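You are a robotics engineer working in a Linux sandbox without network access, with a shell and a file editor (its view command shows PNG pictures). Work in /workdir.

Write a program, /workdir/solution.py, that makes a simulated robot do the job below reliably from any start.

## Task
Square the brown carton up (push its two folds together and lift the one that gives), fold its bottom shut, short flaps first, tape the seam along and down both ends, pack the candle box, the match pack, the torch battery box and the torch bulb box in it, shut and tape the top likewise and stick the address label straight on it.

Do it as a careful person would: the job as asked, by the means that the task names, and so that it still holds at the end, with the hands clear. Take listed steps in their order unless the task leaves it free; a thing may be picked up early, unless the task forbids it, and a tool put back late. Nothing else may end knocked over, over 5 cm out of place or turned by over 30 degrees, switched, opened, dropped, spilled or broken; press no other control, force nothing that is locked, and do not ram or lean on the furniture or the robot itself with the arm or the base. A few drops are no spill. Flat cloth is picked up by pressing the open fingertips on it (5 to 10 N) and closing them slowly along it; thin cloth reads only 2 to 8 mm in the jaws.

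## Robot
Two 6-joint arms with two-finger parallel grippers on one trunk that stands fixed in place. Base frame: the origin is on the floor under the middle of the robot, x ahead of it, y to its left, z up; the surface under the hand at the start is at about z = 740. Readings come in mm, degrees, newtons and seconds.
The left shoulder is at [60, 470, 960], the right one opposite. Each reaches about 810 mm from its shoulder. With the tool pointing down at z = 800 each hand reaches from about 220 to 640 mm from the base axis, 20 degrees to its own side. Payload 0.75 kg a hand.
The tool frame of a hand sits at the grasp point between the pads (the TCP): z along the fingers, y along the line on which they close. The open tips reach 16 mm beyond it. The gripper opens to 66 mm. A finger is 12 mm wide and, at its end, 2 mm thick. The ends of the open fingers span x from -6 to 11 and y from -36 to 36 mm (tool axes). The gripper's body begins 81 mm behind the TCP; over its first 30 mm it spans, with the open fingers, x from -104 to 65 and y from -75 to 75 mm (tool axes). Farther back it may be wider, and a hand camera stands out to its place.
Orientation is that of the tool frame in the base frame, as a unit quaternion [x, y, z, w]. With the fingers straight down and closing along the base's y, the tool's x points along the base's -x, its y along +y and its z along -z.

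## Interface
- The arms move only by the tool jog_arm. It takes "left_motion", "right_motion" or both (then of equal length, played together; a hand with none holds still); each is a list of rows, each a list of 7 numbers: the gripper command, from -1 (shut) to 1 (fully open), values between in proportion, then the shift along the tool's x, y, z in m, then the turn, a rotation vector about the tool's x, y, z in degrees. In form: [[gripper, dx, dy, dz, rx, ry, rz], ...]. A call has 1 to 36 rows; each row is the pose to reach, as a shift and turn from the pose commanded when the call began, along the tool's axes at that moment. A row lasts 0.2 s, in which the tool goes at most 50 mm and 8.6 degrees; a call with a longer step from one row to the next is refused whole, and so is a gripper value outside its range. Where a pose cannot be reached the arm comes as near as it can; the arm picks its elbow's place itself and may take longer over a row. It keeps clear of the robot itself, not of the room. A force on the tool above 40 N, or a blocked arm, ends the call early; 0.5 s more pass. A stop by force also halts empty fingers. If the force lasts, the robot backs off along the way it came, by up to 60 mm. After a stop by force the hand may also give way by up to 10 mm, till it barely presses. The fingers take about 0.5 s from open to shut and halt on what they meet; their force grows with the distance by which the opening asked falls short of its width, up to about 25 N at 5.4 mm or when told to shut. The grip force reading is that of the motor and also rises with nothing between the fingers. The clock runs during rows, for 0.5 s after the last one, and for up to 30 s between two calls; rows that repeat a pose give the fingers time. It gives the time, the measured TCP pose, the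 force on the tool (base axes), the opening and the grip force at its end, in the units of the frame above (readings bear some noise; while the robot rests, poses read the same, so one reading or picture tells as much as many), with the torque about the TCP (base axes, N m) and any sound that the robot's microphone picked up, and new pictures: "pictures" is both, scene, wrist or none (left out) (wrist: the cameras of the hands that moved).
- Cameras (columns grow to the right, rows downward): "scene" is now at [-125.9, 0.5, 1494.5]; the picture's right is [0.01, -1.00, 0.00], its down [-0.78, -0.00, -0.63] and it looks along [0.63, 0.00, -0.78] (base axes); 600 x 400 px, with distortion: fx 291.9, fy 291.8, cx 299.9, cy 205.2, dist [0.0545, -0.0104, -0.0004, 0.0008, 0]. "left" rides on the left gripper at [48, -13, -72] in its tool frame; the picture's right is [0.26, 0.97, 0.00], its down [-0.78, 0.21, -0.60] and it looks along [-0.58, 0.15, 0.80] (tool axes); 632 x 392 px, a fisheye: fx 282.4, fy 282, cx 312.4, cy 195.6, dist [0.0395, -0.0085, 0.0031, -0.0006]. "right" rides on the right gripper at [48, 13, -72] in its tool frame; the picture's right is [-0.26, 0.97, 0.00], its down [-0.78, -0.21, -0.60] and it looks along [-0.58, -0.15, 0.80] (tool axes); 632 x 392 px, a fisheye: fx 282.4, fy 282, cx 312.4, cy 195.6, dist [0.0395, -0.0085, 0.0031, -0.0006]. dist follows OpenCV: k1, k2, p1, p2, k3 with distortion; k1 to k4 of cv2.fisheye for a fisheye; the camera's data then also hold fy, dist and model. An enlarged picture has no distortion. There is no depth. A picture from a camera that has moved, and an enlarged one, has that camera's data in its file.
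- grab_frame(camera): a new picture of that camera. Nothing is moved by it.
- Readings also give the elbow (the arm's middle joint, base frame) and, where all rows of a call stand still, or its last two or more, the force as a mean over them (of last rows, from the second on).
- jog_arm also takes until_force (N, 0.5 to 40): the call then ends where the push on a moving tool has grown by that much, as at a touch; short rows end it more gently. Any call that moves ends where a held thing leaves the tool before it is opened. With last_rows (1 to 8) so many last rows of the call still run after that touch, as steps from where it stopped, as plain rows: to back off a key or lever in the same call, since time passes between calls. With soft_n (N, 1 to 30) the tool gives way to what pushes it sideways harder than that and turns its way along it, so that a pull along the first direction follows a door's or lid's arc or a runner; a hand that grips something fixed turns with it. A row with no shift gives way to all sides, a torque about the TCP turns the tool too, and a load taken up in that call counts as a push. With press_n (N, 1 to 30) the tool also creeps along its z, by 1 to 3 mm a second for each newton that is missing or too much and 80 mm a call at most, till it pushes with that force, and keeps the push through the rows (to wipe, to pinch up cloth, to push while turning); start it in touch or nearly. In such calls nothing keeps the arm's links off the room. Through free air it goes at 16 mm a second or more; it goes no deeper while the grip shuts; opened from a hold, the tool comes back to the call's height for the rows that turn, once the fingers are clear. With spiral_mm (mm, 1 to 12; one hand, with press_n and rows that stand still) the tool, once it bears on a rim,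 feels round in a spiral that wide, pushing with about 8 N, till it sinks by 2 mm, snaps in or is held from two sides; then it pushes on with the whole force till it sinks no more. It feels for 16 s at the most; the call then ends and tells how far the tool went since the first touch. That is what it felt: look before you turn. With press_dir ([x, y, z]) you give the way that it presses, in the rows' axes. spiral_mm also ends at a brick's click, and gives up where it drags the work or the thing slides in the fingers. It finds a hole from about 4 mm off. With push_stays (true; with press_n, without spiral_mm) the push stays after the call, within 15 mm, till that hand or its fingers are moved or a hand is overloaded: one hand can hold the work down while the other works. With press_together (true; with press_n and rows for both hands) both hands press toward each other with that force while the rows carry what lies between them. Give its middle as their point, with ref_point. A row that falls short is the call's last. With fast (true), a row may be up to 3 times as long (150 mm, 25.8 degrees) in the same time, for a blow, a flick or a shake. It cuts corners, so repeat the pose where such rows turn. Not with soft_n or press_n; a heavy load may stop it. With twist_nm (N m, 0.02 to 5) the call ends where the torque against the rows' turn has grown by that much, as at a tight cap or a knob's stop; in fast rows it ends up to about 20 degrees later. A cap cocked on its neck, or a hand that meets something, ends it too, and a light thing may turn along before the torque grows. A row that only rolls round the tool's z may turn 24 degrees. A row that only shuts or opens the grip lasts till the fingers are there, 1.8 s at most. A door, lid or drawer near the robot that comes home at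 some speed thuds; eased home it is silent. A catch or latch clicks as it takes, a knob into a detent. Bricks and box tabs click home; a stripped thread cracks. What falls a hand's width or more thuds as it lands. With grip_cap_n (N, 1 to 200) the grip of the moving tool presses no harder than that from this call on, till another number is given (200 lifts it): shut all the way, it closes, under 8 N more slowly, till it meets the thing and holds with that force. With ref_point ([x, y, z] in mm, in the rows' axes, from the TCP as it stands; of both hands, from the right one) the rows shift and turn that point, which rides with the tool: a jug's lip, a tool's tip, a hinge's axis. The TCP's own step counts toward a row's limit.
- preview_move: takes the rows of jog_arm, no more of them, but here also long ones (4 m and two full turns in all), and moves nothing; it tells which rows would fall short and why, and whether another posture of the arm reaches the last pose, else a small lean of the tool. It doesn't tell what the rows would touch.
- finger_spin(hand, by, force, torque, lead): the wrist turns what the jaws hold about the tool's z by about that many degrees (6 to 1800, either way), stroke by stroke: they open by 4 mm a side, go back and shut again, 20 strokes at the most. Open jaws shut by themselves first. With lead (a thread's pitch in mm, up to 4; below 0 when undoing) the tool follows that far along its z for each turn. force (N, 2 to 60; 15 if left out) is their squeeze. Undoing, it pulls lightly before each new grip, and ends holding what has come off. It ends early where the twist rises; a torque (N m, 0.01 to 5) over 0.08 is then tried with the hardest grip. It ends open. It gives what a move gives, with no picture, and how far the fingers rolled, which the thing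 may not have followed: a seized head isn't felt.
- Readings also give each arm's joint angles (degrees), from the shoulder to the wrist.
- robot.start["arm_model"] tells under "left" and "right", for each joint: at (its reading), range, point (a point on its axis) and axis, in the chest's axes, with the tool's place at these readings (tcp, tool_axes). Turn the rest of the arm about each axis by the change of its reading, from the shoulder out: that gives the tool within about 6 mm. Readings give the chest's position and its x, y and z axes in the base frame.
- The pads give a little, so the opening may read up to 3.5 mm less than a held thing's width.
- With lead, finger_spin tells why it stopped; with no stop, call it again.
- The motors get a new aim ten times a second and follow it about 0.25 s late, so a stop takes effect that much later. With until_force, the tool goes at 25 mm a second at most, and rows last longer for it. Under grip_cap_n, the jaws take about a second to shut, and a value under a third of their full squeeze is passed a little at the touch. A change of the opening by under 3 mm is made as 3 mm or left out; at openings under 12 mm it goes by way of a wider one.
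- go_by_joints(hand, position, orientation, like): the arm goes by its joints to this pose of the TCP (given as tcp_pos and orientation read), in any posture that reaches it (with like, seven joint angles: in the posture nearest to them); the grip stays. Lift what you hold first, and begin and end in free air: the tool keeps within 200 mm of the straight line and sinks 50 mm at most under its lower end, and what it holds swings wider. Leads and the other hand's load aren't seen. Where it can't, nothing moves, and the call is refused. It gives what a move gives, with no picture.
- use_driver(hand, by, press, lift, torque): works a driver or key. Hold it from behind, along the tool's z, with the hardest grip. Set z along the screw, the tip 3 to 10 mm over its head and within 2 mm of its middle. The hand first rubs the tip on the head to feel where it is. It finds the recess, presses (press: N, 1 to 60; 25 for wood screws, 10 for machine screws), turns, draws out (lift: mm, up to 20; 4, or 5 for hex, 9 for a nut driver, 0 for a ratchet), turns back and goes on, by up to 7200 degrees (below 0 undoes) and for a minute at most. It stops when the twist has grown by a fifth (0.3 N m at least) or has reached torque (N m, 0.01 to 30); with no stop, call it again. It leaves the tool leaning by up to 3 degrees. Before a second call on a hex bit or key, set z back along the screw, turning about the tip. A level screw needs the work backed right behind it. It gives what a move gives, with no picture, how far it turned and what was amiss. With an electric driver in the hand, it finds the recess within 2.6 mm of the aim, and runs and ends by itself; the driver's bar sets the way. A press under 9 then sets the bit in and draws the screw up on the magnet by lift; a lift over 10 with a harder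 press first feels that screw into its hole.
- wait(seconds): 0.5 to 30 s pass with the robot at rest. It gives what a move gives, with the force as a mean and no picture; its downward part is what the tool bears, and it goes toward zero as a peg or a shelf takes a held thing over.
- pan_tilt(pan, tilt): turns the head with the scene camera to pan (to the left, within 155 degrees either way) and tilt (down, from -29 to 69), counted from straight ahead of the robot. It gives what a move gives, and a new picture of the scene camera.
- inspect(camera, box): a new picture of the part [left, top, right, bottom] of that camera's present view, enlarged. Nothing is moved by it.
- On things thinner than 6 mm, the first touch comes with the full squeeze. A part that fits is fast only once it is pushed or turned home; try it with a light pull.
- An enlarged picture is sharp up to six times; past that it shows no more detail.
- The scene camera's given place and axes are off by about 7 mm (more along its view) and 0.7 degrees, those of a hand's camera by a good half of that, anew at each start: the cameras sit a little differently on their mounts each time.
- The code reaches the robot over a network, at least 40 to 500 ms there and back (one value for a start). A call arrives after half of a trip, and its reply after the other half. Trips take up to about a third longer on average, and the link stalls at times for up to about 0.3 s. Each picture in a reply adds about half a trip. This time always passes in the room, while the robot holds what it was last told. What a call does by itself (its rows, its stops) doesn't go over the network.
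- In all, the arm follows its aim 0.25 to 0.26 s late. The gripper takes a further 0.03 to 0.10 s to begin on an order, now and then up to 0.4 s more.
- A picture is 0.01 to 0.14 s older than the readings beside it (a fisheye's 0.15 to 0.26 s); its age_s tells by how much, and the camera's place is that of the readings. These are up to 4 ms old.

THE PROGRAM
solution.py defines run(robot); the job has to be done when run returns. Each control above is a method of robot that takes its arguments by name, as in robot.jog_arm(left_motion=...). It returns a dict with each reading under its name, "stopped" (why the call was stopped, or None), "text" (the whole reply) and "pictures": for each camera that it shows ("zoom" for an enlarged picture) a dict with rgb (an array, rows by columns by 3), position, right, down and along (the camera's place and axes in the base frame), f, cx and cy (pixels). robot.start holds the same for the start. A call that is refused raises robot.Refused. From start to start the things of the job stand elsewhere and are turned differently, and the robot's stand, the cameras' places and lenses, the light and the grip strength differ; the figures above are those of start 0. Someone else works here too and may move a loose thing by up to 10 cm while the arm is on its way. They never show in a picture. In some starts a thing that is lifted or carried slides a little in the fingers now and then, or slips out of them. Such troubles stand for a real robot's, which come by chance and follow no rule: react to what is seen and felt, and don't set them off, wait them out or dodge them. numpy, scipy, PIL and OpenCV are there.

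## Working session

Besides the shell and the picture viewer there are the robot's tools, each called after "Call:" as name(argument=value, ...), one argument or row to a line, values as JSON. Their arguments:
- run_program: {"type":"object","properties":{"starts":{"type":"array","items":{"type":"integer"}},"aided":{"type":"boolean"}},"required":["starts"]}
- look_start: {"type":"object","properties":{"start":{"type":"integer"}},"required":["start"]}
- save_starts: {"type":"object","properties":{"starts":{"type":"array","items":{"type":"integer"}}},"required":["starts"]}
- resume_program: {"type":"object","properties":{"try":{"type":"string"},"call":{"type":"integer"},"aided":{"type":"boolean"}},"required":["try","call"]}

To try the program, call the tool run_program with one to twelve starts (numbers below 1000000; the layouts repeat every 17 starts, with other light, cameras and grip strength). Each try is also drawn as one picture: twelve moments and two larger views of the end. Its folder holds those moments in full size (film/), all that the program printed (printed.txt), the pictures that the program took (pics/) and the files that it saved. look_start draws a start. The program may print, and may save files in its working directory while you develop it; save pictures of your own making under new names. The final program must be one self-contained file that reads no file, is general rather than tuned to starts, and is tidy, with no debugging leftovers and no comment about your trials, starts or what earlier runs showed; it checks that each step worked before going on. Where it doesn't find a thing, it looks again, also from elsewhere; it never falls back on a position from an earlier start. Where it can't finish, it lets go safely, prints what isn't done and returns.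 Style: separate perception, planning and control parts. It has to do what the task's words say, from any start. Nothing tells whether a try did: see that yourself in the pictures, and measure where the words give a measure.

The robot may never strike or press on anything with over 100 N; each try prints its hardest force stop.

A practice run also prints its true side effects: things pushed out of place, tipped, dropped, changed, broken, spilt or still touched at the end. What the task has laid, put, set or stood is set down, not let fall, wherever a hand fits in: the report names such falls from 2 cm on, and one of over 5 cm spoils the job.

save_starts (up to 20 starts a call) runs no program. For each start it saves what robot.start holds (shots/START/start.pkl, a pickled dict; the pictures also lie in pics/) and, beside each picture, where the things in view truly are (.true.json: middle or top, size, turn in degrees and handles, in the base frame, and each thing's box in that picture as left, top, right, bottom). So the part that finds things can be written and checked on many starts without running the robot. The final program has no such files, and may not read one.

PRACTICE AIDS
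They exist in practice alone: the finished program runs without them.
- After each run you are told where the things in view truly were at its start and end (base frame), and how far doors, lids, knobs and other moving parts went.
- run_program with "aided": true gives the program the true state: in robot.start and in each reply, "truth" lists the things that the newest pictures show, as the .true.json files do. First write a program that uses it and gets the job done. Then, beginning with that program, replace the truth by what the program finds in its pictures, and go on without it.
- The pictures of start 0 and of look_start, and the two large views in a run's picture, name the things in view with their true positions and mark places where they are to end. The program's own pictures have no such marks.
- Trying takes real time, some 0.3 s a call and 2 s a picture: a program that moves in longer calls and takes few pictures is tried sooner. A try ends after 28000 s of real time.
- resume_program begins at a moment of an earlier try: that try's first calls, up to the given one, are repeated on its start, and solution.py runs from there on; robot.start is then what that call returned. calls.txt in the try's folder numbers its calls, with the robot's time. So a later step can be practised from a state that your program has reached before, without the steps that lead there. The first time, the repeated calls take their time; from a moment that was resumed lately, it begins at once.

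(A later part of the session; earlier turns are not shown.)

```bash
cd /workdir && wc -l src/*.py dev/*.py && cat all.sh s.sh sum.sh g.sh f.sh v.sh
```

```text
    77 src/00_base.py
    87 src/10_arm.py
   273 src/20_control.py
    98 src/30_things.py
   168 src/32_fit.py
    58 src/33_calibrate.py
   161 src/34_models.py
    98 src/35_eyes.py
   176 src/38_plan.py
   193 src/39_boxes.py
   119 src/40_square.py
   113 src/41_turn.py
   271 src/42_flaps.py
    93 src/45_tape.py
    97 src/50_gun.py
    78 src/55_label.py
    29 src/60_run.py
    19 dev/a1.py
    24 dev/a2.py
    14 dev/a3.py
    33 dev/c1.py
   119 dev/common.py
    19 dev/d1.py
    22 dev/e1.py
     2 dev/m.py
  2441 total
#!/bin/bash
cd /workdir; ./s.sh "clear_work_place, square_up, stand_up, lock_tube, fold_short_flaps, close_long_flaps, tape_seam, turn_over, flare, pack, fold_short_flaps, close_long_flaps, tape_seam, take_label, lay_label"
#!/bin/bash
# s.sh "step,step" [RUN TAG]
cd /workdir; printf '@guarded\ndef run(robot): play(robot, %s)\n' "$1" > dev/m.py; ./b.sh m $2 $3
#!/bin/bash
# sum.sh RUN: last step and mishaps of each start
cd /workdir; for d in runs/$1_start*; do echo "${d##*_}: $(grep == $d/log.txt | tail -1)"; grep -E "^OOPS" $d/log.txt | sed -E 's/stopped in row [0-9]* //; s/\(the read[^<]*//; s/a move was cut short/cut/' | cut -c1-${W:-170}; grep ^FAIL $d/log.txt | grep -v "Failed(" | cut -c1-220; done; date
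#!/bin/bash
# g.sh RUN_START FROM TO [W]: part of a log between two marks
cd /workdir; awk "/== $2 /{f=1} f{print} /== $3 /{if(f)exit}" runs/$1/log.txt | sed -E 's/(gun \([^)]*\) y[-0-9]* t0|[bflr]bf=9[01]|[br]w=[0-9]+|[a-z]+=0\b);? ?//g; s/np.float64//g; s/[]['"'"']//g; s/carton /c/g; s/  +/ /g' | cut -c1-${4:-170}
#!/bin/bash
# f.sh RUN_START [N] [W]: tail of a log without the noise
cd /workdir; sed -E 's/(gun \([^)]*\) y[-0-9]* t0|[bf]bf=9[01]|[br]w=[0-9]+);? ?//g; s/np.float64//g; s/[]['"'"']//g' runs/$1/log.txt | tail -${2:-14} | cut -c1-${3:-170}
#!/bin/bash
# [R=run] [N= W=] v.sh COLS SCALE K [SKIP]: log + montage of the last K own pictures of the last run
cd /workdir; d=$(ls -d runs/${R}* | tail -1); cut -c1-${W:-190} $d/log.txt | tail -${N:-60}
[ -n "$1" ] && python3 - $1 $2 $(ls $d/s*.jpg | head -n -${4:-0} | tail -$3) <<'E'
import sys,cv2
exec(open('k.py').read())
mont([cv2.putText(cv2.imread(f),f[-8:-4],(4,24),0,.8,(0,255,255),2)[...,::-1] for f in sys.argv[3:]],int(sys.argv[1]),float(sys.argv[2]))
E
```

```bash
cd /workdir && cat src/45_tape.py src/50_gun.py
```

```text
# --------------------------------------------------------------- steps: tape

HALF_SEAM = 118.                    # from the middle of the closed carton to the outside of an end wall
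WALL_FORCE, TOP_FORCE = 5.5, 9      # N on the roller


class Taping:
    """Runs the gun in the right hand up the right end wall, along the seam and down the left end wall.

    The roller's place is (s, z): along the seam and above the top. The gun's slope is how far it
    leans, with its handle behind the roller (positive) or ahead of it."""

    def __init__(self, job):
        self.job, self.control, self.arm = job, job.control, job.control.right
        self.top, self.way = job.carton.at(0, 0, job.height + 2), -job.carton.e1
        self.across, self.aside, self.level = np.cross(self.way, Z), 0., ROLLER

    def pose(self, s, z, slope):
        nose = sin(slope) * self.way - cos(slope) * Z
        blade = -sin(slope) * Z - cos(slope) * self.way
        return self.job.hold.hand(self.top + s * self.way + z * Z + self.aside * self.across,
                                  np.column_stack([nose, blade, np.cross(nose, blade)]))

    def hanging(self):
        """Beside the carton, high enough for the gun to be swung about."""
        return self.pose(-190, TABLE + BOTTOM_UP + 50 - self.top[2], 10)

    def place(self):
        d = self.arm.point(self.job.hold.roller) - self.top
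        return d @ self.way, d[2]

    def roll(self, s, z, slope, towards, force=WALL_FORCE):
        """Moves the roller to a place while it pushes; returns where it got to."""
        self.arm.push = force * towards, self.job.hold.roller
        cut = self.control.move({self.arm: [self.pose(s, z, slope)]}, speed=4, turn=2.5, free=False)
        log('   roll %.0f %.0f %.0f' % (s, z, slope), '-> %.1f %.1f y %.1f' % (*self.place(), (self.arm.point(self.job.hold.roller) - self.top) @ np.cross(self.way, Z)), ii(self.arm.force), 'w %.1f' % self.arm.width)
        if cut or not holds_gun(self.arm):
            raise Failed(f'the tape gun was stopped or lost: {cut}')
        self.aside -= .5 * (self.arm.point(self.job.hold.roller) - self.top) @ self.across
        return self.place()

    def up_right_wall(self, slope=40):
        wall = -HALF_SEAM - ROLLER
        self.control.reach({self.arm: [self.pose(wall - 45, 10, slope)]}, speed=12, turn=4)
        self.job.see_hold()
        self.control.reach({self.arm: [self.pose(wall - 45, 0, slope), self.pose(wall - 30, -62, slope)]}, speed=12, turn=4)
        self.control.reach({self.arm: [self.pose(wall - 20, -62, slope)]}, speed=5)
        if not self.control.creep(self.arm, self.way, 40, self.job.hold.roller):
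            raise Failed('the roller did not meet the right wall')
        wall = self.place()[0]
        for height in (-62, -58, -44, -30, -16):
            s, z = self.roll(wall, height, slope, self.way)
            if s > wall + 16:
                raise Failed('the carton gave way to the roller')
        pressed, height = s, -10
        while s < pressed + 7:
            height += 3
            s, z = self.roll(wall, height, slope, self.way)
            if height > 30:
                raise Failed('the roller did not get over the top edge')
        self.arm.goal = self.pose(s, z, slope)
        self.level = self.roll(s + 5, z - 3, slope, -Z, 2)[1]
        for ahead, slope, force in ((8, 30, 3), (10, 18, 4.5), (13, 6, 6.5)):
            self.level = self.roll(s + ahead, self.level, slope, -Z, force)[1]

    def along_top(self, end, start_slope, end_slope):
        start = self.place()[0]
        count = int((end - start) / 20) + 1
        for k in np.arange(1, count + 1) / count:
            slope = start_slope + (end_slope - start_slope) * k
            _, z = self.roll(start + (end - start) * k, self.level, slope, -Z, TOP_FORCE)
            if abs(z - self.level) > 12:
                raise Failed('the roller left the top')

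    def down_left_wall(self):
        """The blade would catch the edge, so the gun swings round it in the air. Raising the handle cuts the tape."""
        s, z = self.place()
        self.aside = 0.
        clear = HALF_SEAM + ROLLER + 23
        self.control.go({self.arm: [self.pose(s + 8, z + 18, -10), self.pose(clear - 15, z + 22, -45),
                                    self.pose(clear, z + 10, -70)]}, speed=10, turn=4)
        self.control.reach({self.arm: [self.pose(clear, z - 20, -70)]}, speed=8)
        if not self.control.creep(self.arm, -self.way, 45, self.job.hold.roller):
            raise Failed('the roller did not meet the left wall')
        wall, level = self.place()[0], z
        for depth, slope in ((20, -70), (24, -70), (40, -70), (56, -67), (72, -63), (72, -56), (72, -48), (72, -40)):
            s, z = self.roll(wall, level - depth, slope, -self.way, WALL_FORCE if slope < -60 else 4)
            if s < wall - 20:
                raise Failed('the carton gave way to the roller')
        self.aside = 0.
        self.control.go({self.arm: [self.pose(wall + 40, z, -50), self.pose(wall + 40, 50, -50)]}, speed=10)


def gun_grasp(gun, hold):
    """The right hand on the lying gun, turned a little where its wrist would come to its end."""
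    poses = [hold.on_table(gun)]
    poses += [turned(poses[0], poses[0][0], rot(Z, turn)) for turn in (2, -2, 4, -4, 6, -6, 8, -8, 11, -11)]
    return max(poses, key=lambda pose: min(4, *(margin(postures('right', shifted(pose, Z * up))[0]) for up in (0, 55))))


def over_gun(pose):
    """Joint angles from just above the lying gun to high above it; the wrist never stretches out between them."""
    low, high, hanging = (postures('right', pose)[0] for pose in (shifted(pose, Z * 55), shifted(pose, Z * 280), PARKED['right']))
    return low, np.r_[high[:3], low[3:] + .3 * (hanging - low)[3:]]


def holds_gun(arm):
    return 17 < arm.width < 28


def grip_gun(job):
    """Closes the right jaws on the gun's handle unless it has been moved meanwhile; returns whether they hold it."""
    control, arm, before = job.control, job.control.right, job.gun
    job.hold = GunHold()
    pose = gun_grasp(before, job.hold)
    low, high = over_gun(pose)
    way = arm.by_joints(low) if abs(arm.q - low).max() < 30 else arm.by_joints(high, low)
    control.go({arm: [(*pose, .5) for pose in way]}, speed=30, turn=8)
    job.gun = job.see(GunModel(), before, [control.left])
    if control.is_parked(arm) or not job.gun.is_near(before, 12, 8):
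        return False
    pose = job.hold.on_table(job.gun)[0], pose[1]
    control.reach({arm: [shifted(pose, Z * 45)]}, within=1.5, speed=15); log(arm.q)
    if not control.move({arm: [pose]}, speed=8, free=False) and arm.error()[2] < 6:
        control.grip(arm, -1, 5, grip_cap_n=FULL_GRIP); arms('gun', arm)
    if not holds_gun(arm):
        release_gun(job)
    return holds_gun(arm)


def release_gun(job):
    job.control.grip(job.control.right, .6)
    job.control.lift_off(job.control.right, Z * 55)


def take_gun(job):
    control, arm = job.control, job.control.right
    for _ in range(5):
        if grip_gun(job):
            _, high = over_gun(arm.goal)
            control.shift(arm, Z * 55, speed=10)
            if holds_gun(arm):
                control.move({arm: arm.by_joints(high, postures('right', Taping(job).hanging())[0])}, speed=20, turn=5); arms('gun', arm); log(arm.q)
            if holds_gun(arm):
                return
            control.park(arm)
            job.gun = job.see(GunModel(), job.gun, [control.left])
    raise Failed('the tape gun could not be picked up')


def lay_gun(job):
    """Lays the gun down where it was taken from, and slides it there if it has come down elsewhere."""
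    control, arm, home = job.control, job.control.right, job.gun
    pose = gun_grasp(home, GunHold(*job.hold.values[:2]))
    low, high = over_gun(pose)
    control.move({arm: arm.by_joints(high, low)}, speed=20, turn=5)
    control.move({arm: [shifted(pose, Z * 2)]}, speed=5, free=False, pause=2); arms('laid', arm)
    release_gun(job)
    for _ in range(3):
        job.gun = job.see(GunModel(), home, [control.left])
        if job.gun.is_near(home, 16, 13):
            break
        if grip_gun(job):
            control.move({arm: [shifted(gun_grasp(home, job.hold), Z * 2)]}, speed=5, turn=2, free=False, pause=2)
            release_gun(job)
    control.park(arm)


def tape_seam(job):
    """Begins with the left fingers holding both long flaps down; they make way once the tape holds them."""
    control, left, right = job.control, job.control.left, job.control.right
    take_gun(job)
    job.see_standing(held=True)
    taping = Taping(job)
    control.lean(left, 18)
    taping.up_right_wall(); peek(taping.top, 60)
    taping.along_top(-25, 6, 0); peek(taping.top, 60); log('gaps', job.tape_gaps('start'))
    control.lift_off(left, Z * 50 + taping.way * 20)
    beside = holding_down(job, 5, 54, -47)
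    control.go({left: [(*pose, -1) for pose in left.swing(shifted(beside, vec(-5, 130, 50)))]})
    taping.along_top(40, 0, -5)
    hold_down(job, beside, 16)
    taping.along_top(100, -5, -10); peek(taping.top, 60)
    taping.down_left_wall(); peek(taping.top, 60)
    let_go(job)
    control.go({right: [taping.pose(100, 90, -20), taping.pose(-150, 110, 0), taping.hanging()]}, speed=15, turn=4)
    job.see_standing(held=True); log('gaps', job.tape_gaps('top'), job.tape_gaps('left'))
    lay_gun(job)
```

```bash
cd /workdir && cat src/00_base.py src/10_arm.py src/20_control.py src/30_things.py
```

```text
"""Squares a flat carton up, tapes its bottom, packs four boxes, tapes its top and labels it.

Lengths are in mm and angles in degrees, in the robot's base frame.
Parts: geometry, arm model, control, perception, planning, the steps of the job.
"""
from contextlib import contextmanager
from itertools import product

import cv2
import numpy as np
from scipy.optimize import least_squares
from scipy.spatial.transform import Rotation


class Failed(Exception):
    """A step did not work."""


# ------------------------------------------------------------------ geometry

def vec(*values):
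    return np.array(values, float)


X, Y, Z = np.eye(3)
TIP = vec(2.5, 0, 16)       # between the fingertips, in the tool's axes


def unit(v):
    return np.asarray(v, float) / np.linalg.norm(v)


def rot(axis, angle):
    return cv2.Rodrigues(unit(axis) * np.radians(angle))[0]


def rotvec(R):
    return Rotation.from_matrix(R).as_rotvec(degrees=True)


def sin(angle):
    return np.sin(np.radians(angle))


def cos(angle):
    return np.cos(np.radians(angle))


def wrap(angle, period=360):
    return (angle + period / 2) % period - period / 2


def heading(azimuth):
    return vec(cos(azimuth), sin(azimuth), 0)


def azimuth(v):
    return np.degrees(np.arctan2(v[1], v[0]))


def tilt(towards, lean, roll=0):
    """Tool axes: fingers down, then leaning to point towards an azimuth; at roll 0 the jaws are level."""
    return rot(Z, towards) @ rot(Y, -lean) @ np.diag([-1., 1, -1]) @ rot(Z, roll)


def by_tip(point, R, offset=TIP):
    """Tool pose that puts the fingertips (or another point of the tool) at a point."""
    return point - R @ offset, R


def shifted(pose, shift):
    return (pose[0] + shift,) + tuple(pose[1:])


def turned(pose, pivot, R):
    return pivot + R @ (pose[0] - pivot), R @ pose[1]


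# ----------------------------------------------------------------- arm model

SHOULDER = {'left': vec(60, 470, 960), 'right': vec(60, -470, 960)}
MIRROR = {'left': vec(-1, 1, 1, -1, 1, -1), 'right': np.ones(6)}
UPPER_ARM, FOREARM, HAND, CRANK = 305.85, 300., 199.7, 11.22
ARM_REACH = 592.        # from the shoulder to the wrist
LOWEST = vec(-175, -104, 20, -175, -105, -175)
HIGHEST = vec(175, 70, 178, 175, 126, 175)
STIFFNESS = vec(65, 400, 340, 16, 56, 16)      # N m for a radian between command and joint


def forward(side, q):
    """Tool pose at these joint angles."""
    q = q * MIRROR[side]
    waist = rot(Z, q[0])
    forearm = waist @ rot(Y, q[1] + q[2])
    R = forearm @ rot(Z, q[3]) @ rot(Y, q[4]) @ rot(Z, q[5])
    elbow = SHOULDER[side] + waist @ rot(Y, q[1] + CRANK) @ Z * UPPER_ARM
    return elbow + forearm[:, 2] * FOREARM + R[:, 2] * HAND, R


def postures(side, pose):
    """Joint angles of the two wrist postures that give a pose; a pose too far off is taken at full stretch."""
    d = pose[0] - HAND * pose[1][:, 2] - SHOULDER[side]
    c = (d @ d - UPPER_ARM ** 2 - FOREARM ** 2) / (2 * UPPER_ARM * FOREARM)
    bend = np.degrees(np.arccos(np.clip(c, -1, 1)))
    lift = np.degrees(np.arctan2(np.hypot(d[0], d[1]), d[2])
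                      - np.arctan2(FOREARM * sin(bend), UPPER_ARM + FOREARM * cos(bend)))
    W = (rot(Z, azimuth(d)) @ rot(Y, lift + bend)).T @ pose[1]
    q = vec(azimuth(d), lift - CRANK, bend + CRANK, azimuth(W[:, 2]),
            np.degrees(np.arccos(np.clip(W[2, 2], -1, 1))), azimuth([-W[2, 0], W[2, 1]]))
    flipped = q * (1, 1, 1, 1, -1, 1) + (0, 0, 0, 180, 0, 180)
    return [wrap(x) * MIRROR[side] for x in (q, flipped)]


def posture(side, pose):
    """The posture that leaves the forearm's roll room on both sides."""
    usual, flipped = postures(side, pose)
    return flipped if abs(usual[3]) > 110 and margin(flipped) > 30 else usual


def inverse(side, pose, near):
    """Joint angles for a pose that follow on from the given ones."""
    return min((near + wrap(q - near) for q in postures(side, pose)), key=lambda q: abs(q - near).sum())


def stretch(side, pose):
    return np.linalg.norm(pose[0] - HAND * pose[1][:, 2] - SHOULDER[side])


def raised(side, pose, height):
    """A pose lifted to a height, leaning as much as the arm needs to reach it there."""
    p, R = pose[0] + Z * max(0, height - pose[0][2]), pose[1]
    for _ in range(15):
        if stretch(side, (p, R)) > ARM_REACH or postures(side, (p, R))[0][4] > HIGHEST[4] - 8:
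            R = rot(np.cross(R[:, 2], p - SHOULDER[side]), 2) @ R
    return p, R


def drawn_in(side, pose):
    """A pose shifted towards the shoulder as far as the arm needs to reach it."""
    return shifted(pose, heading(azimuth(SHOULDER[side] - pose[0])) * 1.2 * max(0, stretch(side, pose) - ARM_REACH))


def margin(q):
    """How far the joints are from their ends."""
    return min((q - LOWEST).min(), (HIGHEST - q).min())


def trailing(q, sliding):
    """How far the joints trail their command, from friction (sliding: -1 to 1 a joint) and gravity."""
    elbow = UPPER_ARM * sin(q[1] + CRANK)
    load = (2.26 * elbow + 1.35 * FOREARM * sin(q[1] + q[2])
            + 90 * (sin(q[1] + q[2]) * cos(q[4]) + cos(q[1] + q[2]) * sin(q[4]) * cos(q[3]))) / 1000
    friction = vec(.17, .25 + .7 * abs(load), .45, .18, .2, .17)
    return sliding * friction + vec(0, -1.23 * load, -.5, 0, 0, 0)


def giving(side, q, force, offset):
    """How far the command must lead the joints for a point of the tool to push with a force."""
    def point(angles):
        p, R = forward(side, angles)
        return p + R @ offset
    levers = np.array([point(q + nudge) - point(q) for nudge in np.eye(6) * .01]) / np.radians(.01)
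    return np.degrees(levers @ force / 1000 / STIFFNESS)


# ------------------------------------------------------------------- control

ROWS_PER_CALL, ROW_MM, ROW_DEGREES = 36, 48, 8.3
BOX_GRIP, FULL_GRIP = 14, 200   # N
JOINT_FRICTION = 5              # N that the force reading shows while a hand sinks through free air
PARKED = {'left': (vec(340, 400, 1040), tilt(-20, 25)), 'right': (vec(340, -520, 1040), tilt(10, 25))}


def blend(a, b, share):
    """The pose a share of the way from a to b."""
    turn = Rotation.from_rotvec(rotvec(a[1].T @ b[1]) * share, degrees=True).as_matrix()
    return a[0] + (b[0] - a[0]) * share, a[1] @ turn


def steps_between(a, b, mm, degrees):
    return max(1, int(np.ceil(max(np.linalg.norm(b[0] - a[0]) / mm,
                                  np.linalg.norm(rotvec(a[1].T @ b[1])) / degrees) - 1e-6)))


class Arm:
    """One arm: where it is read to be (reading) and truly is (pose), where it is meant to be (goal)
    and what it was last told (order)."""

    def __init__(self, side, reply):
        self.side = side
        self.offsets = np.zeros(6)      # true joint angles less their readings
        self.read(reply)
        self.sliding, self.trim = np.zeros(6), np.zeros(6)
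        self.goal = self.pose
        self.order = forward(side, self.q + trailing(self.q, self.sliding))
        self.grip = 1. if self.width > 60 else -1.
        self.push = None        # (force, point of the tool) to keep up while moving in contact
        self.lead = np.zeros(3)     # how far the goal is put ahead to make up for a load

    def read(self, reply):
        get = lambda name: np.array(reply[f'{self.side}_{name}'], float)
        self.reading = get('tcp_pos'), Rotation.from_quat(get('orientation')).as_matrix()
        self.q = inverse(self.side, self.reading, np.delete(get('joint angles'), 2)) + self.offsets
        self.pose = forward(self.side, self.q)
        self.force, self.width = get('force'), float(get('width'))

    def correct(self, offsets):
        self.offsets, self.q = self.offsets + offsets, self.q + offsets
        self.goal = self.pose = forward(self.side, self.q)

    def point(self, offset=TIP):
        """Where the fingertips, or another point of the tool, are."""
        return self.pose[0] + self.pose[1] @ offset

    def error(self):
        return self.pose[0] - self.goal[0]

    def orders(self, poses):
        """Commands that make the joints, which trail them, pass through these poses."""
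        q, result = inverse(self.side, self.goal, self.q), []
        for pose in poses:
            before, q = q, inverse(self.side, pose, q)
            self.sliding = np.clip(self.sliding + (q - before) / .15, -1, 1)
            led = q - self.offsets + trailing(q, self.sliding) + self.trim
            if self.push:
                led += giving(self.side, q, *self.push)
            result.append(forward(self.side, np.clip(led, LOWEST - 2, HIGHEST)))
        return result

    def learn(self):
        """After a move through free air: takes what is left of the error into the trim."""
        miss = inverse(self.side, self.goal, self.q) - self.q
        if abs(self.q[4]) < 15:
            miss[[3, 5]] = 0
        self.trim = np.clip(self.trim + .6 * miss, -1.5, 1.5)

    def rest(self):
        """The robot has made the measured pose its command."""
        self.goal, self.order = self.pose, self.reading
        self.sliding = np.zeros(6)

    def swing(self, pose, start=None, count=12):
        """Poses along a straight line to a pose, with the wrist joints turning evenly."""
        q0 = self.q if start is None else start
        q1, p0 = posture(self.side, pose), forward(self.side, q0)[0]
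        return [(p0 + (pose[0] - p0) * k, forward(self.side, q0 + (q1 - q0) * k)[1])
                for k in np.linspace(0, 1, count + 1)[1:]]

    def by_joints(self, *postures):
        """Poses on the way through these joint angles."""
        return [forward(self.side, a + (b - a) * k) for a, b in zip((self.q, *postures), postures)
                for k in np.linspace(0, 1, int(abs(b - a).max() / 5) + 2)[1:]]

    def moved(self, by):
        """The present pose shifted. A nearly straight wrist would whirl to keep the tool's axes, so it is kept stiff."""
        if abs(self.q[4]) > 20:
            return shifted(self.pose, by)
        pose = lambda angles: forward(self.side, np.r_[angles, self.q[3:]])
        return pose(least_squares(lambda angles: pose(angles)[0] - self.pose[0] - by, self.q[:3]).x)

    def way_over(self, pose, height):
        """Poses that rise to a height and swing to above a pose."""
        up = raised(self.side, self.moved(Z * max(0, height - self.pose[0][2])), height)
        return [up, *self.swing(raised(self.side, pose, height), inverse(self.side, up, self.q))]


class Control:
    """Moves both arms along paths. A waypoint is (position, axes) or (position, axes, grip)."""

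    def __init__(self, robot):
        self.robot = robot
        self.left, self.right = Arm('left', robot.start), Arm('right', robot.start)

    def other(self, arm):
        return self.right if arm is self.left else self.left

    def call(self, name, **arguments):
        reply = getattr(self.robot, name)(**arguments)
        self.left.read(reply)
        self.right.read(reply)
        return reply

    def send(self, rows, **options):
        """Sends commanded poses, {arm: [(position, axes, grip)]}; returns why they were cut short, or None."""
        count = len(next(iter(rows.values())))
        for first in range(0, count, ROWS_PER_CALL):
            motions = {}
            for arm, poses in rows.items():
                p0, R0 = arm.order
                motions[arm.side + '_motion'] = [
                    [float(x) for x in (grip, *(R0.T @ (p - p0) / 1000), *rotvec(R0.T @ R))]
                    for p, R, grip in poses[first:first + ROWS_PER_CALL]]
            reply = self.call('jog_arm', **motions, pictures='none', **options)
            for arm, poses in rows.items():
                *arm.order, arm.grip = poses[first:first + ROWS_PER_CALL][-1]
            cut = reply['stopped'] or ('out of reach' if 'short by' in reply['text'] else None)
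            if cut or 'press_n' in options:
                for arm in rows:
                    arm.rest()
            if cut:
                return cut
        return None

    @staticmethod
    def sample(paths, starts, mm, degrees):
        """Divides paths of equally many waypoints into steps that the arms take together."""
        result, now = {arm: [] for arm in paths}, {arm: (*starts[arm], arm.grip) for arm in paths}
        for waypoints in zip(*paths.values()):
            count = max(steps_between(now[arm], to, mm, degrees) for arm, to in zip(paths, waypoints))
            for arm, to in zip(paths, waypoints):
                grip = to[2] if len(to) > 2 else now[arm][2]
                result[arm] += [(*blend(now[arm], to, (k + 1) / count), grip) for k in range(count)]
                now[arm] = (to[0], to[1], grip)
        return result

    def move(self, paths, speed=25, turn=6, free=True, pause=0, **options):
        """Follows {arm: waypoints} at so many mm and degrees a row. In free air (free) the arms' trim
        is learnt; otherwise it is kept, and a goal inside a thing presses on it like a spring."""
        if free:
            for arm in paths:
                arm.goal, arm.push, arm.lead = arm.pose, None, np.zeros(3)
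        wanted = self.sample(paths, {arm: arm.goal for arm in paths}, speed, turn)
        orders = {arm: [(*order, step[2]) for order, step in zip(arm.orders(steps), steps)]
                  for arm, steps in wanted.items()}
        rows = self.sample(orders, {arm: arm.order for arm in paths}, ROW_MM, ROW_DEGREES)
        for arm, steps in wanted.items():
            arm.goal = steps[-1][:2]
        cut = self.send({arm: poses + poses[-1:] * pause for arm, poses in rows.items()}, **options)
        if cut and 'left the tool' in cut and not any(f'{arm.side} hand' in cut for arm in paths):
            arm, steps = next(iter(wanted.items()))     # only a flap has stirred in the idle hand
            done = np.argmin([np.linalg.norm(step[0] - arm.pose[0]) for step in steps])
            return self.move({arm: steps[done:] for arm, steps in wanted.items()}, speed, turn, free, pause, **options)
        if free and not cut:
            for arm in paths:
                arm.learn()
        return cut

    def reach(self, paths, within=2.5, **options):
        """Moves through free air and corrects until the arms are read to be at the last waypoints."""
        for attempt in range(4):
            cut = self.move(paths, **options)
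            paths = {arm: path[-1:] for arm, path in paths.items()}
            miss = max(np.linalg.norm(arm.pose[0] - path[0][0]) for arm, path in paths.items())
            if cut or miss < within or (attempt == 0 and miss > 35):
                break
        if miss > within + 12:
            raise Failed(f'an arm stayed {miss:.0f} mm off its place ({cut})')

    def go(self, paths, **options):
        """A move that must not be cut short."""
        cut = self.move(paths, **options)
        if cut:
            raise Failed(f'a move was cut short: {cut}')

    def travel(self, arm, pose, height, grip=None):
        """Rises to a height, swings over and comes down to a pose, unless the hand is about there."""
        grip = arm.grip if grip is None else grip
        if steps_between(arm.pose, pose, 25, 15) == 1:
            return self.go({arm: [(*pose[:2], grip)]})
        up, *over = arm.way_over(pose, height)
        return self.go({arm: [up, *[(*step, grip) for step in over], pose[:2]]}, speed=35, turn=8)

    @staticmethod
    def is_parked(arm):
        return np.linalg.norm(arm.pose[0] - PARKED[arm.side][0]) < 30

    def park(self, *arms, height=1040):
        """Takes hands out of the way and out of the head camera's view."""
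        for arm in arms:
            if not self.is_parked(arm):
                self.travel(arm, PARKED[arm.side], height)

    def lift_off(self, arm, by):
        """Ends a push and withdraws."""
        self.go({arm: [arm.moved(by)]}, speed=15)

    def track(self, poses, staying=None, **options):
        """Moves {arm: pose} against a load, leading each arm by what it has lagged so far; another may renew its push."""
        paths = {staying: [staying.goal]} if staying else {}
        for arm, pose in poses.items():
            arm.lead = np.clip(.4 * arm.lead - .6 * arm.error(), -14, 14)
            paths[arm] = [shifted(pose, arm.lead)]
        self.go(paths, free=False, **options)

    def shift(self, arm, by, **options):
        return self.move({arm: [shifted(arm.goal, by)]}, **options)

    def grip(self, arm, value, rows=3, **options):
        return self.send({arm: [(*arm.order, value)] * rows}, **options)

    def press(self, arm, force, limit=30):
        """Lowers the fingertips in small steps until they bear on something, and leans on it with this force."""
        unloaded, lag = max(arm.force[2], JOINT_FRICTION), 0
        for _ in range(limit // 2 + 4):
            before = arm.point()[2]
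            self.go({arm: [shifted(arm.goal, Z * -2)]}, free=False)
            lag = max(0, lag + 1.75 - max(0, before - arm.point()[2]))
            if lag > 6 or arm.force[2] > unloaded + 6:
                log('      press', _, '%.1f' % lag, ii(arm.point()), ii(arm.error()), ii(arm.force))
                arm.goal = arm.pose
                return self.lean(arm, force)
        raise Failed(f'the {arm.side} fingers met nothing to press on')

    def lean(self, arm, force):
        arm.push = -force * Z, TIP
        self.go({arm: [arm.goal]}, free=False); arms('lean %d' % force, arm)

    def settle(self, arm):
        """In free air: renews the robot's command, which a press of its own leaves unknown."""
        self.by_joints(arm, arm.order, arm.q)

    def unwind(self, arm, pose):
        """In free air: takes an arm that has run into a joint's end to a pose in its usual posture."""
        self.by_joints(arm, pose, posture(arm.side, pose))
        arm.order, arm.goal = pose, arm.pose

    def by_joints(self, arm, pose, like):
        self.call('go_by_joints', hand=arm.side, position=pose[0].tolist(),
                  orientation=Rotation.from_matrix(pose[1]).as_quat().tolist(), like=np.insert(like, 2, 0).tolist())

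    def pinch(self, arm):
        """Shuts the jaws; returns whether they hold card."""
        self.grip(arm, -1, 5, grip_cap_n=FULL_GRIP); arms('pinch', arm)
        return 1 < arm.width < 9

    def creep(self, arm, direction, limit, offset=TIP, step=3, stall=4.5):
        """Steps along a direction until a point of the tool lags its goal; returns whether it did."""
        lag, before = 0, arm.point(offset) @ direction
        for _ in range(int((limit + stall) / step) + 1):
            if self.shift(arm, direction * step, free=False):
                return True
            now = arm.point(offset) @ direction
            lag, before = max(0, lag + .87 * step - (now - before)), now
            if lag > stall:
                return True
        return False



# -------------------------------------------------------------------- things

TABLE = 740.
FLAP = 80.                          # from a flap's crease to its edge
HALF_LONG, HALF_WIDE = 117., 82.    # from the carton's middle to the creases of its short and long flaps
BOTTOM_UP, UPRIGHT = 182., 103.     # height of the upper long creases when it stands on its flaps or its bottom
WALLS = {'left': (-1, 0), 'right': (1, 0), 'near': (0, -1), 'far': (0, 1)}
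TUBE = 262.                         # length of the squared carton with its flaps


class Frame:
    """A place on the table with a turn: s runs along e1, t along e2, which a carton's skew turns towards e1."""

    def __init__(self, centre, yaw, skew=0.):
        self.centre, self.yaw, self.skew = vec(centre[0], centre[1], TABLE), yaw, skew
        self.e1, self.e2 = heading(yaw), heading(yaw + 90 - skew)

    def at(self, s, t, height=0):
        return self.centre + s * self.e1 + t * self.e2 + height * Z

    def local(self, point):
        d = point - self.centre
        return vec(d @ self.e1, d @ self.e2, d[2])

    def crease(self, side, height):
        """For a standing carton: the middle of a wall's upper crease, and the ways out of and along that wall."""
        s, t = WALLS[side]
        along = self.e2 if s else self.e1
        out = np.cross(along, Z) * (s - t)
        return self.at(s * HALF_LONG, t * HALF_WIDE, height - 4 * abs(s)), out, along

    def is_near(self, other, mm, degrees):
        return np.linalg.norm(self.centre - other.centre) < mm and abs(wrap(self.yaw - other.yaw)) < degrees

    def towards(self, other, share):
        return Frame(self.centre + (other.centre - self.centre) * share, self.yaw + (other.yaw - self.yaw) * share)


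def on_flap(hinge, out, angle, radius, off=0):
    """A point beside a flap that is folded inward from upright by an angle; off counts from its outer face."""
    return hinge + radius * (Z * cos(angle) - out * sin(angle)) + off * (out * cos(angle) + Z * sin(angle))


LABEL = 76, 114, 75                 # its sides, and how high it lies on the feeder
BOXES = {'candle box': (50, 115, 36), 'torch bulb box': (40, 70, 34),
         'match pack': (52, 74, 30), 'torch battery box': (54, 60, 31)}


ROLLER = 12.            # radius of the tape gun's roller
# The gun's axes run from its handle to its roller, towards its blade and, as it lies, up.
ROLLER_ON_GUN = vec(141.5, -50.5, 29)       # from the table under the gun's middle
TAPE_ROLL = np.array([(54 * cos(a) - 103.5, 54 * sin(a) + 59, w) for a in range(0, 360, 15) for w in (-25, 25)])
TAPE_BAND = np.array([(u, v, w) for u, v in ((-110, 5), (0, -12), (9, -9), (12, 0), (9, 9), (0, 12)) for w in (-25, 25)])
GUN_HANDLE = np.array(list(product((-295, -161), (21, 43), (-16, 16))), float)


class GunHold:
    """How the gun sits in the right jaws: their place along and across its handle, and the fingers' lean."""

    def __init__(self, along=-180, across=-3, lean=42):
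        self.values, self.place, self.axes = (along, across, lean), vec(along, 32, across), tilt(0, lean, 180)
        self.roller = -self.axes.T @ self.place     # in the tool's axes

    def hand(self, roller, gun_axes):
        return roller + gun_axes @ self.place, gun_axes @ self.axes

    def on_table(self, gun):
        return self.hand(gun.at(*ROLLER_ON_GUN), rot(Z, gun.yaw))


class Block:
    """An upright cuboid on the table: its frame and its size along e1, e2 and up."""

    def __init__(self, frame, size):
        self.frame, self.size = frame, vec(*size)

    def distance(self, points):
        """How far the nearest of these points is outside it."""
        d = points - self.frame.centre
        return np.max([abs(d @ self.frame.e1) - self.size[0] / 2, abs(d @ self.frame.e2) - self.size[1] / 2,
                       d[:, 2] - self.size[2]], axis=0).min()

    def corners(self, base=0):
        return np.array([self.frame.at(s * self.size[0], t * self.size[1], height)
                         for s, t, height in product((-.5, .5), (-.5, .5), (base, self.size[2]))])

    def outline(self):
        return np.array([self.frame.at(s * self.size[0], t * self.size[1])
                         for s in np.linspace(-.5, .5, 5) for t in np.linspace(-.5, .5, 5)])

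    def gap(self, other):
        return min(self.distance(other.outline()), other.distance(self.outline()))


BASE_PLATE = Block(Frame((-135, 0), 0), (600, 1600, 93))
```

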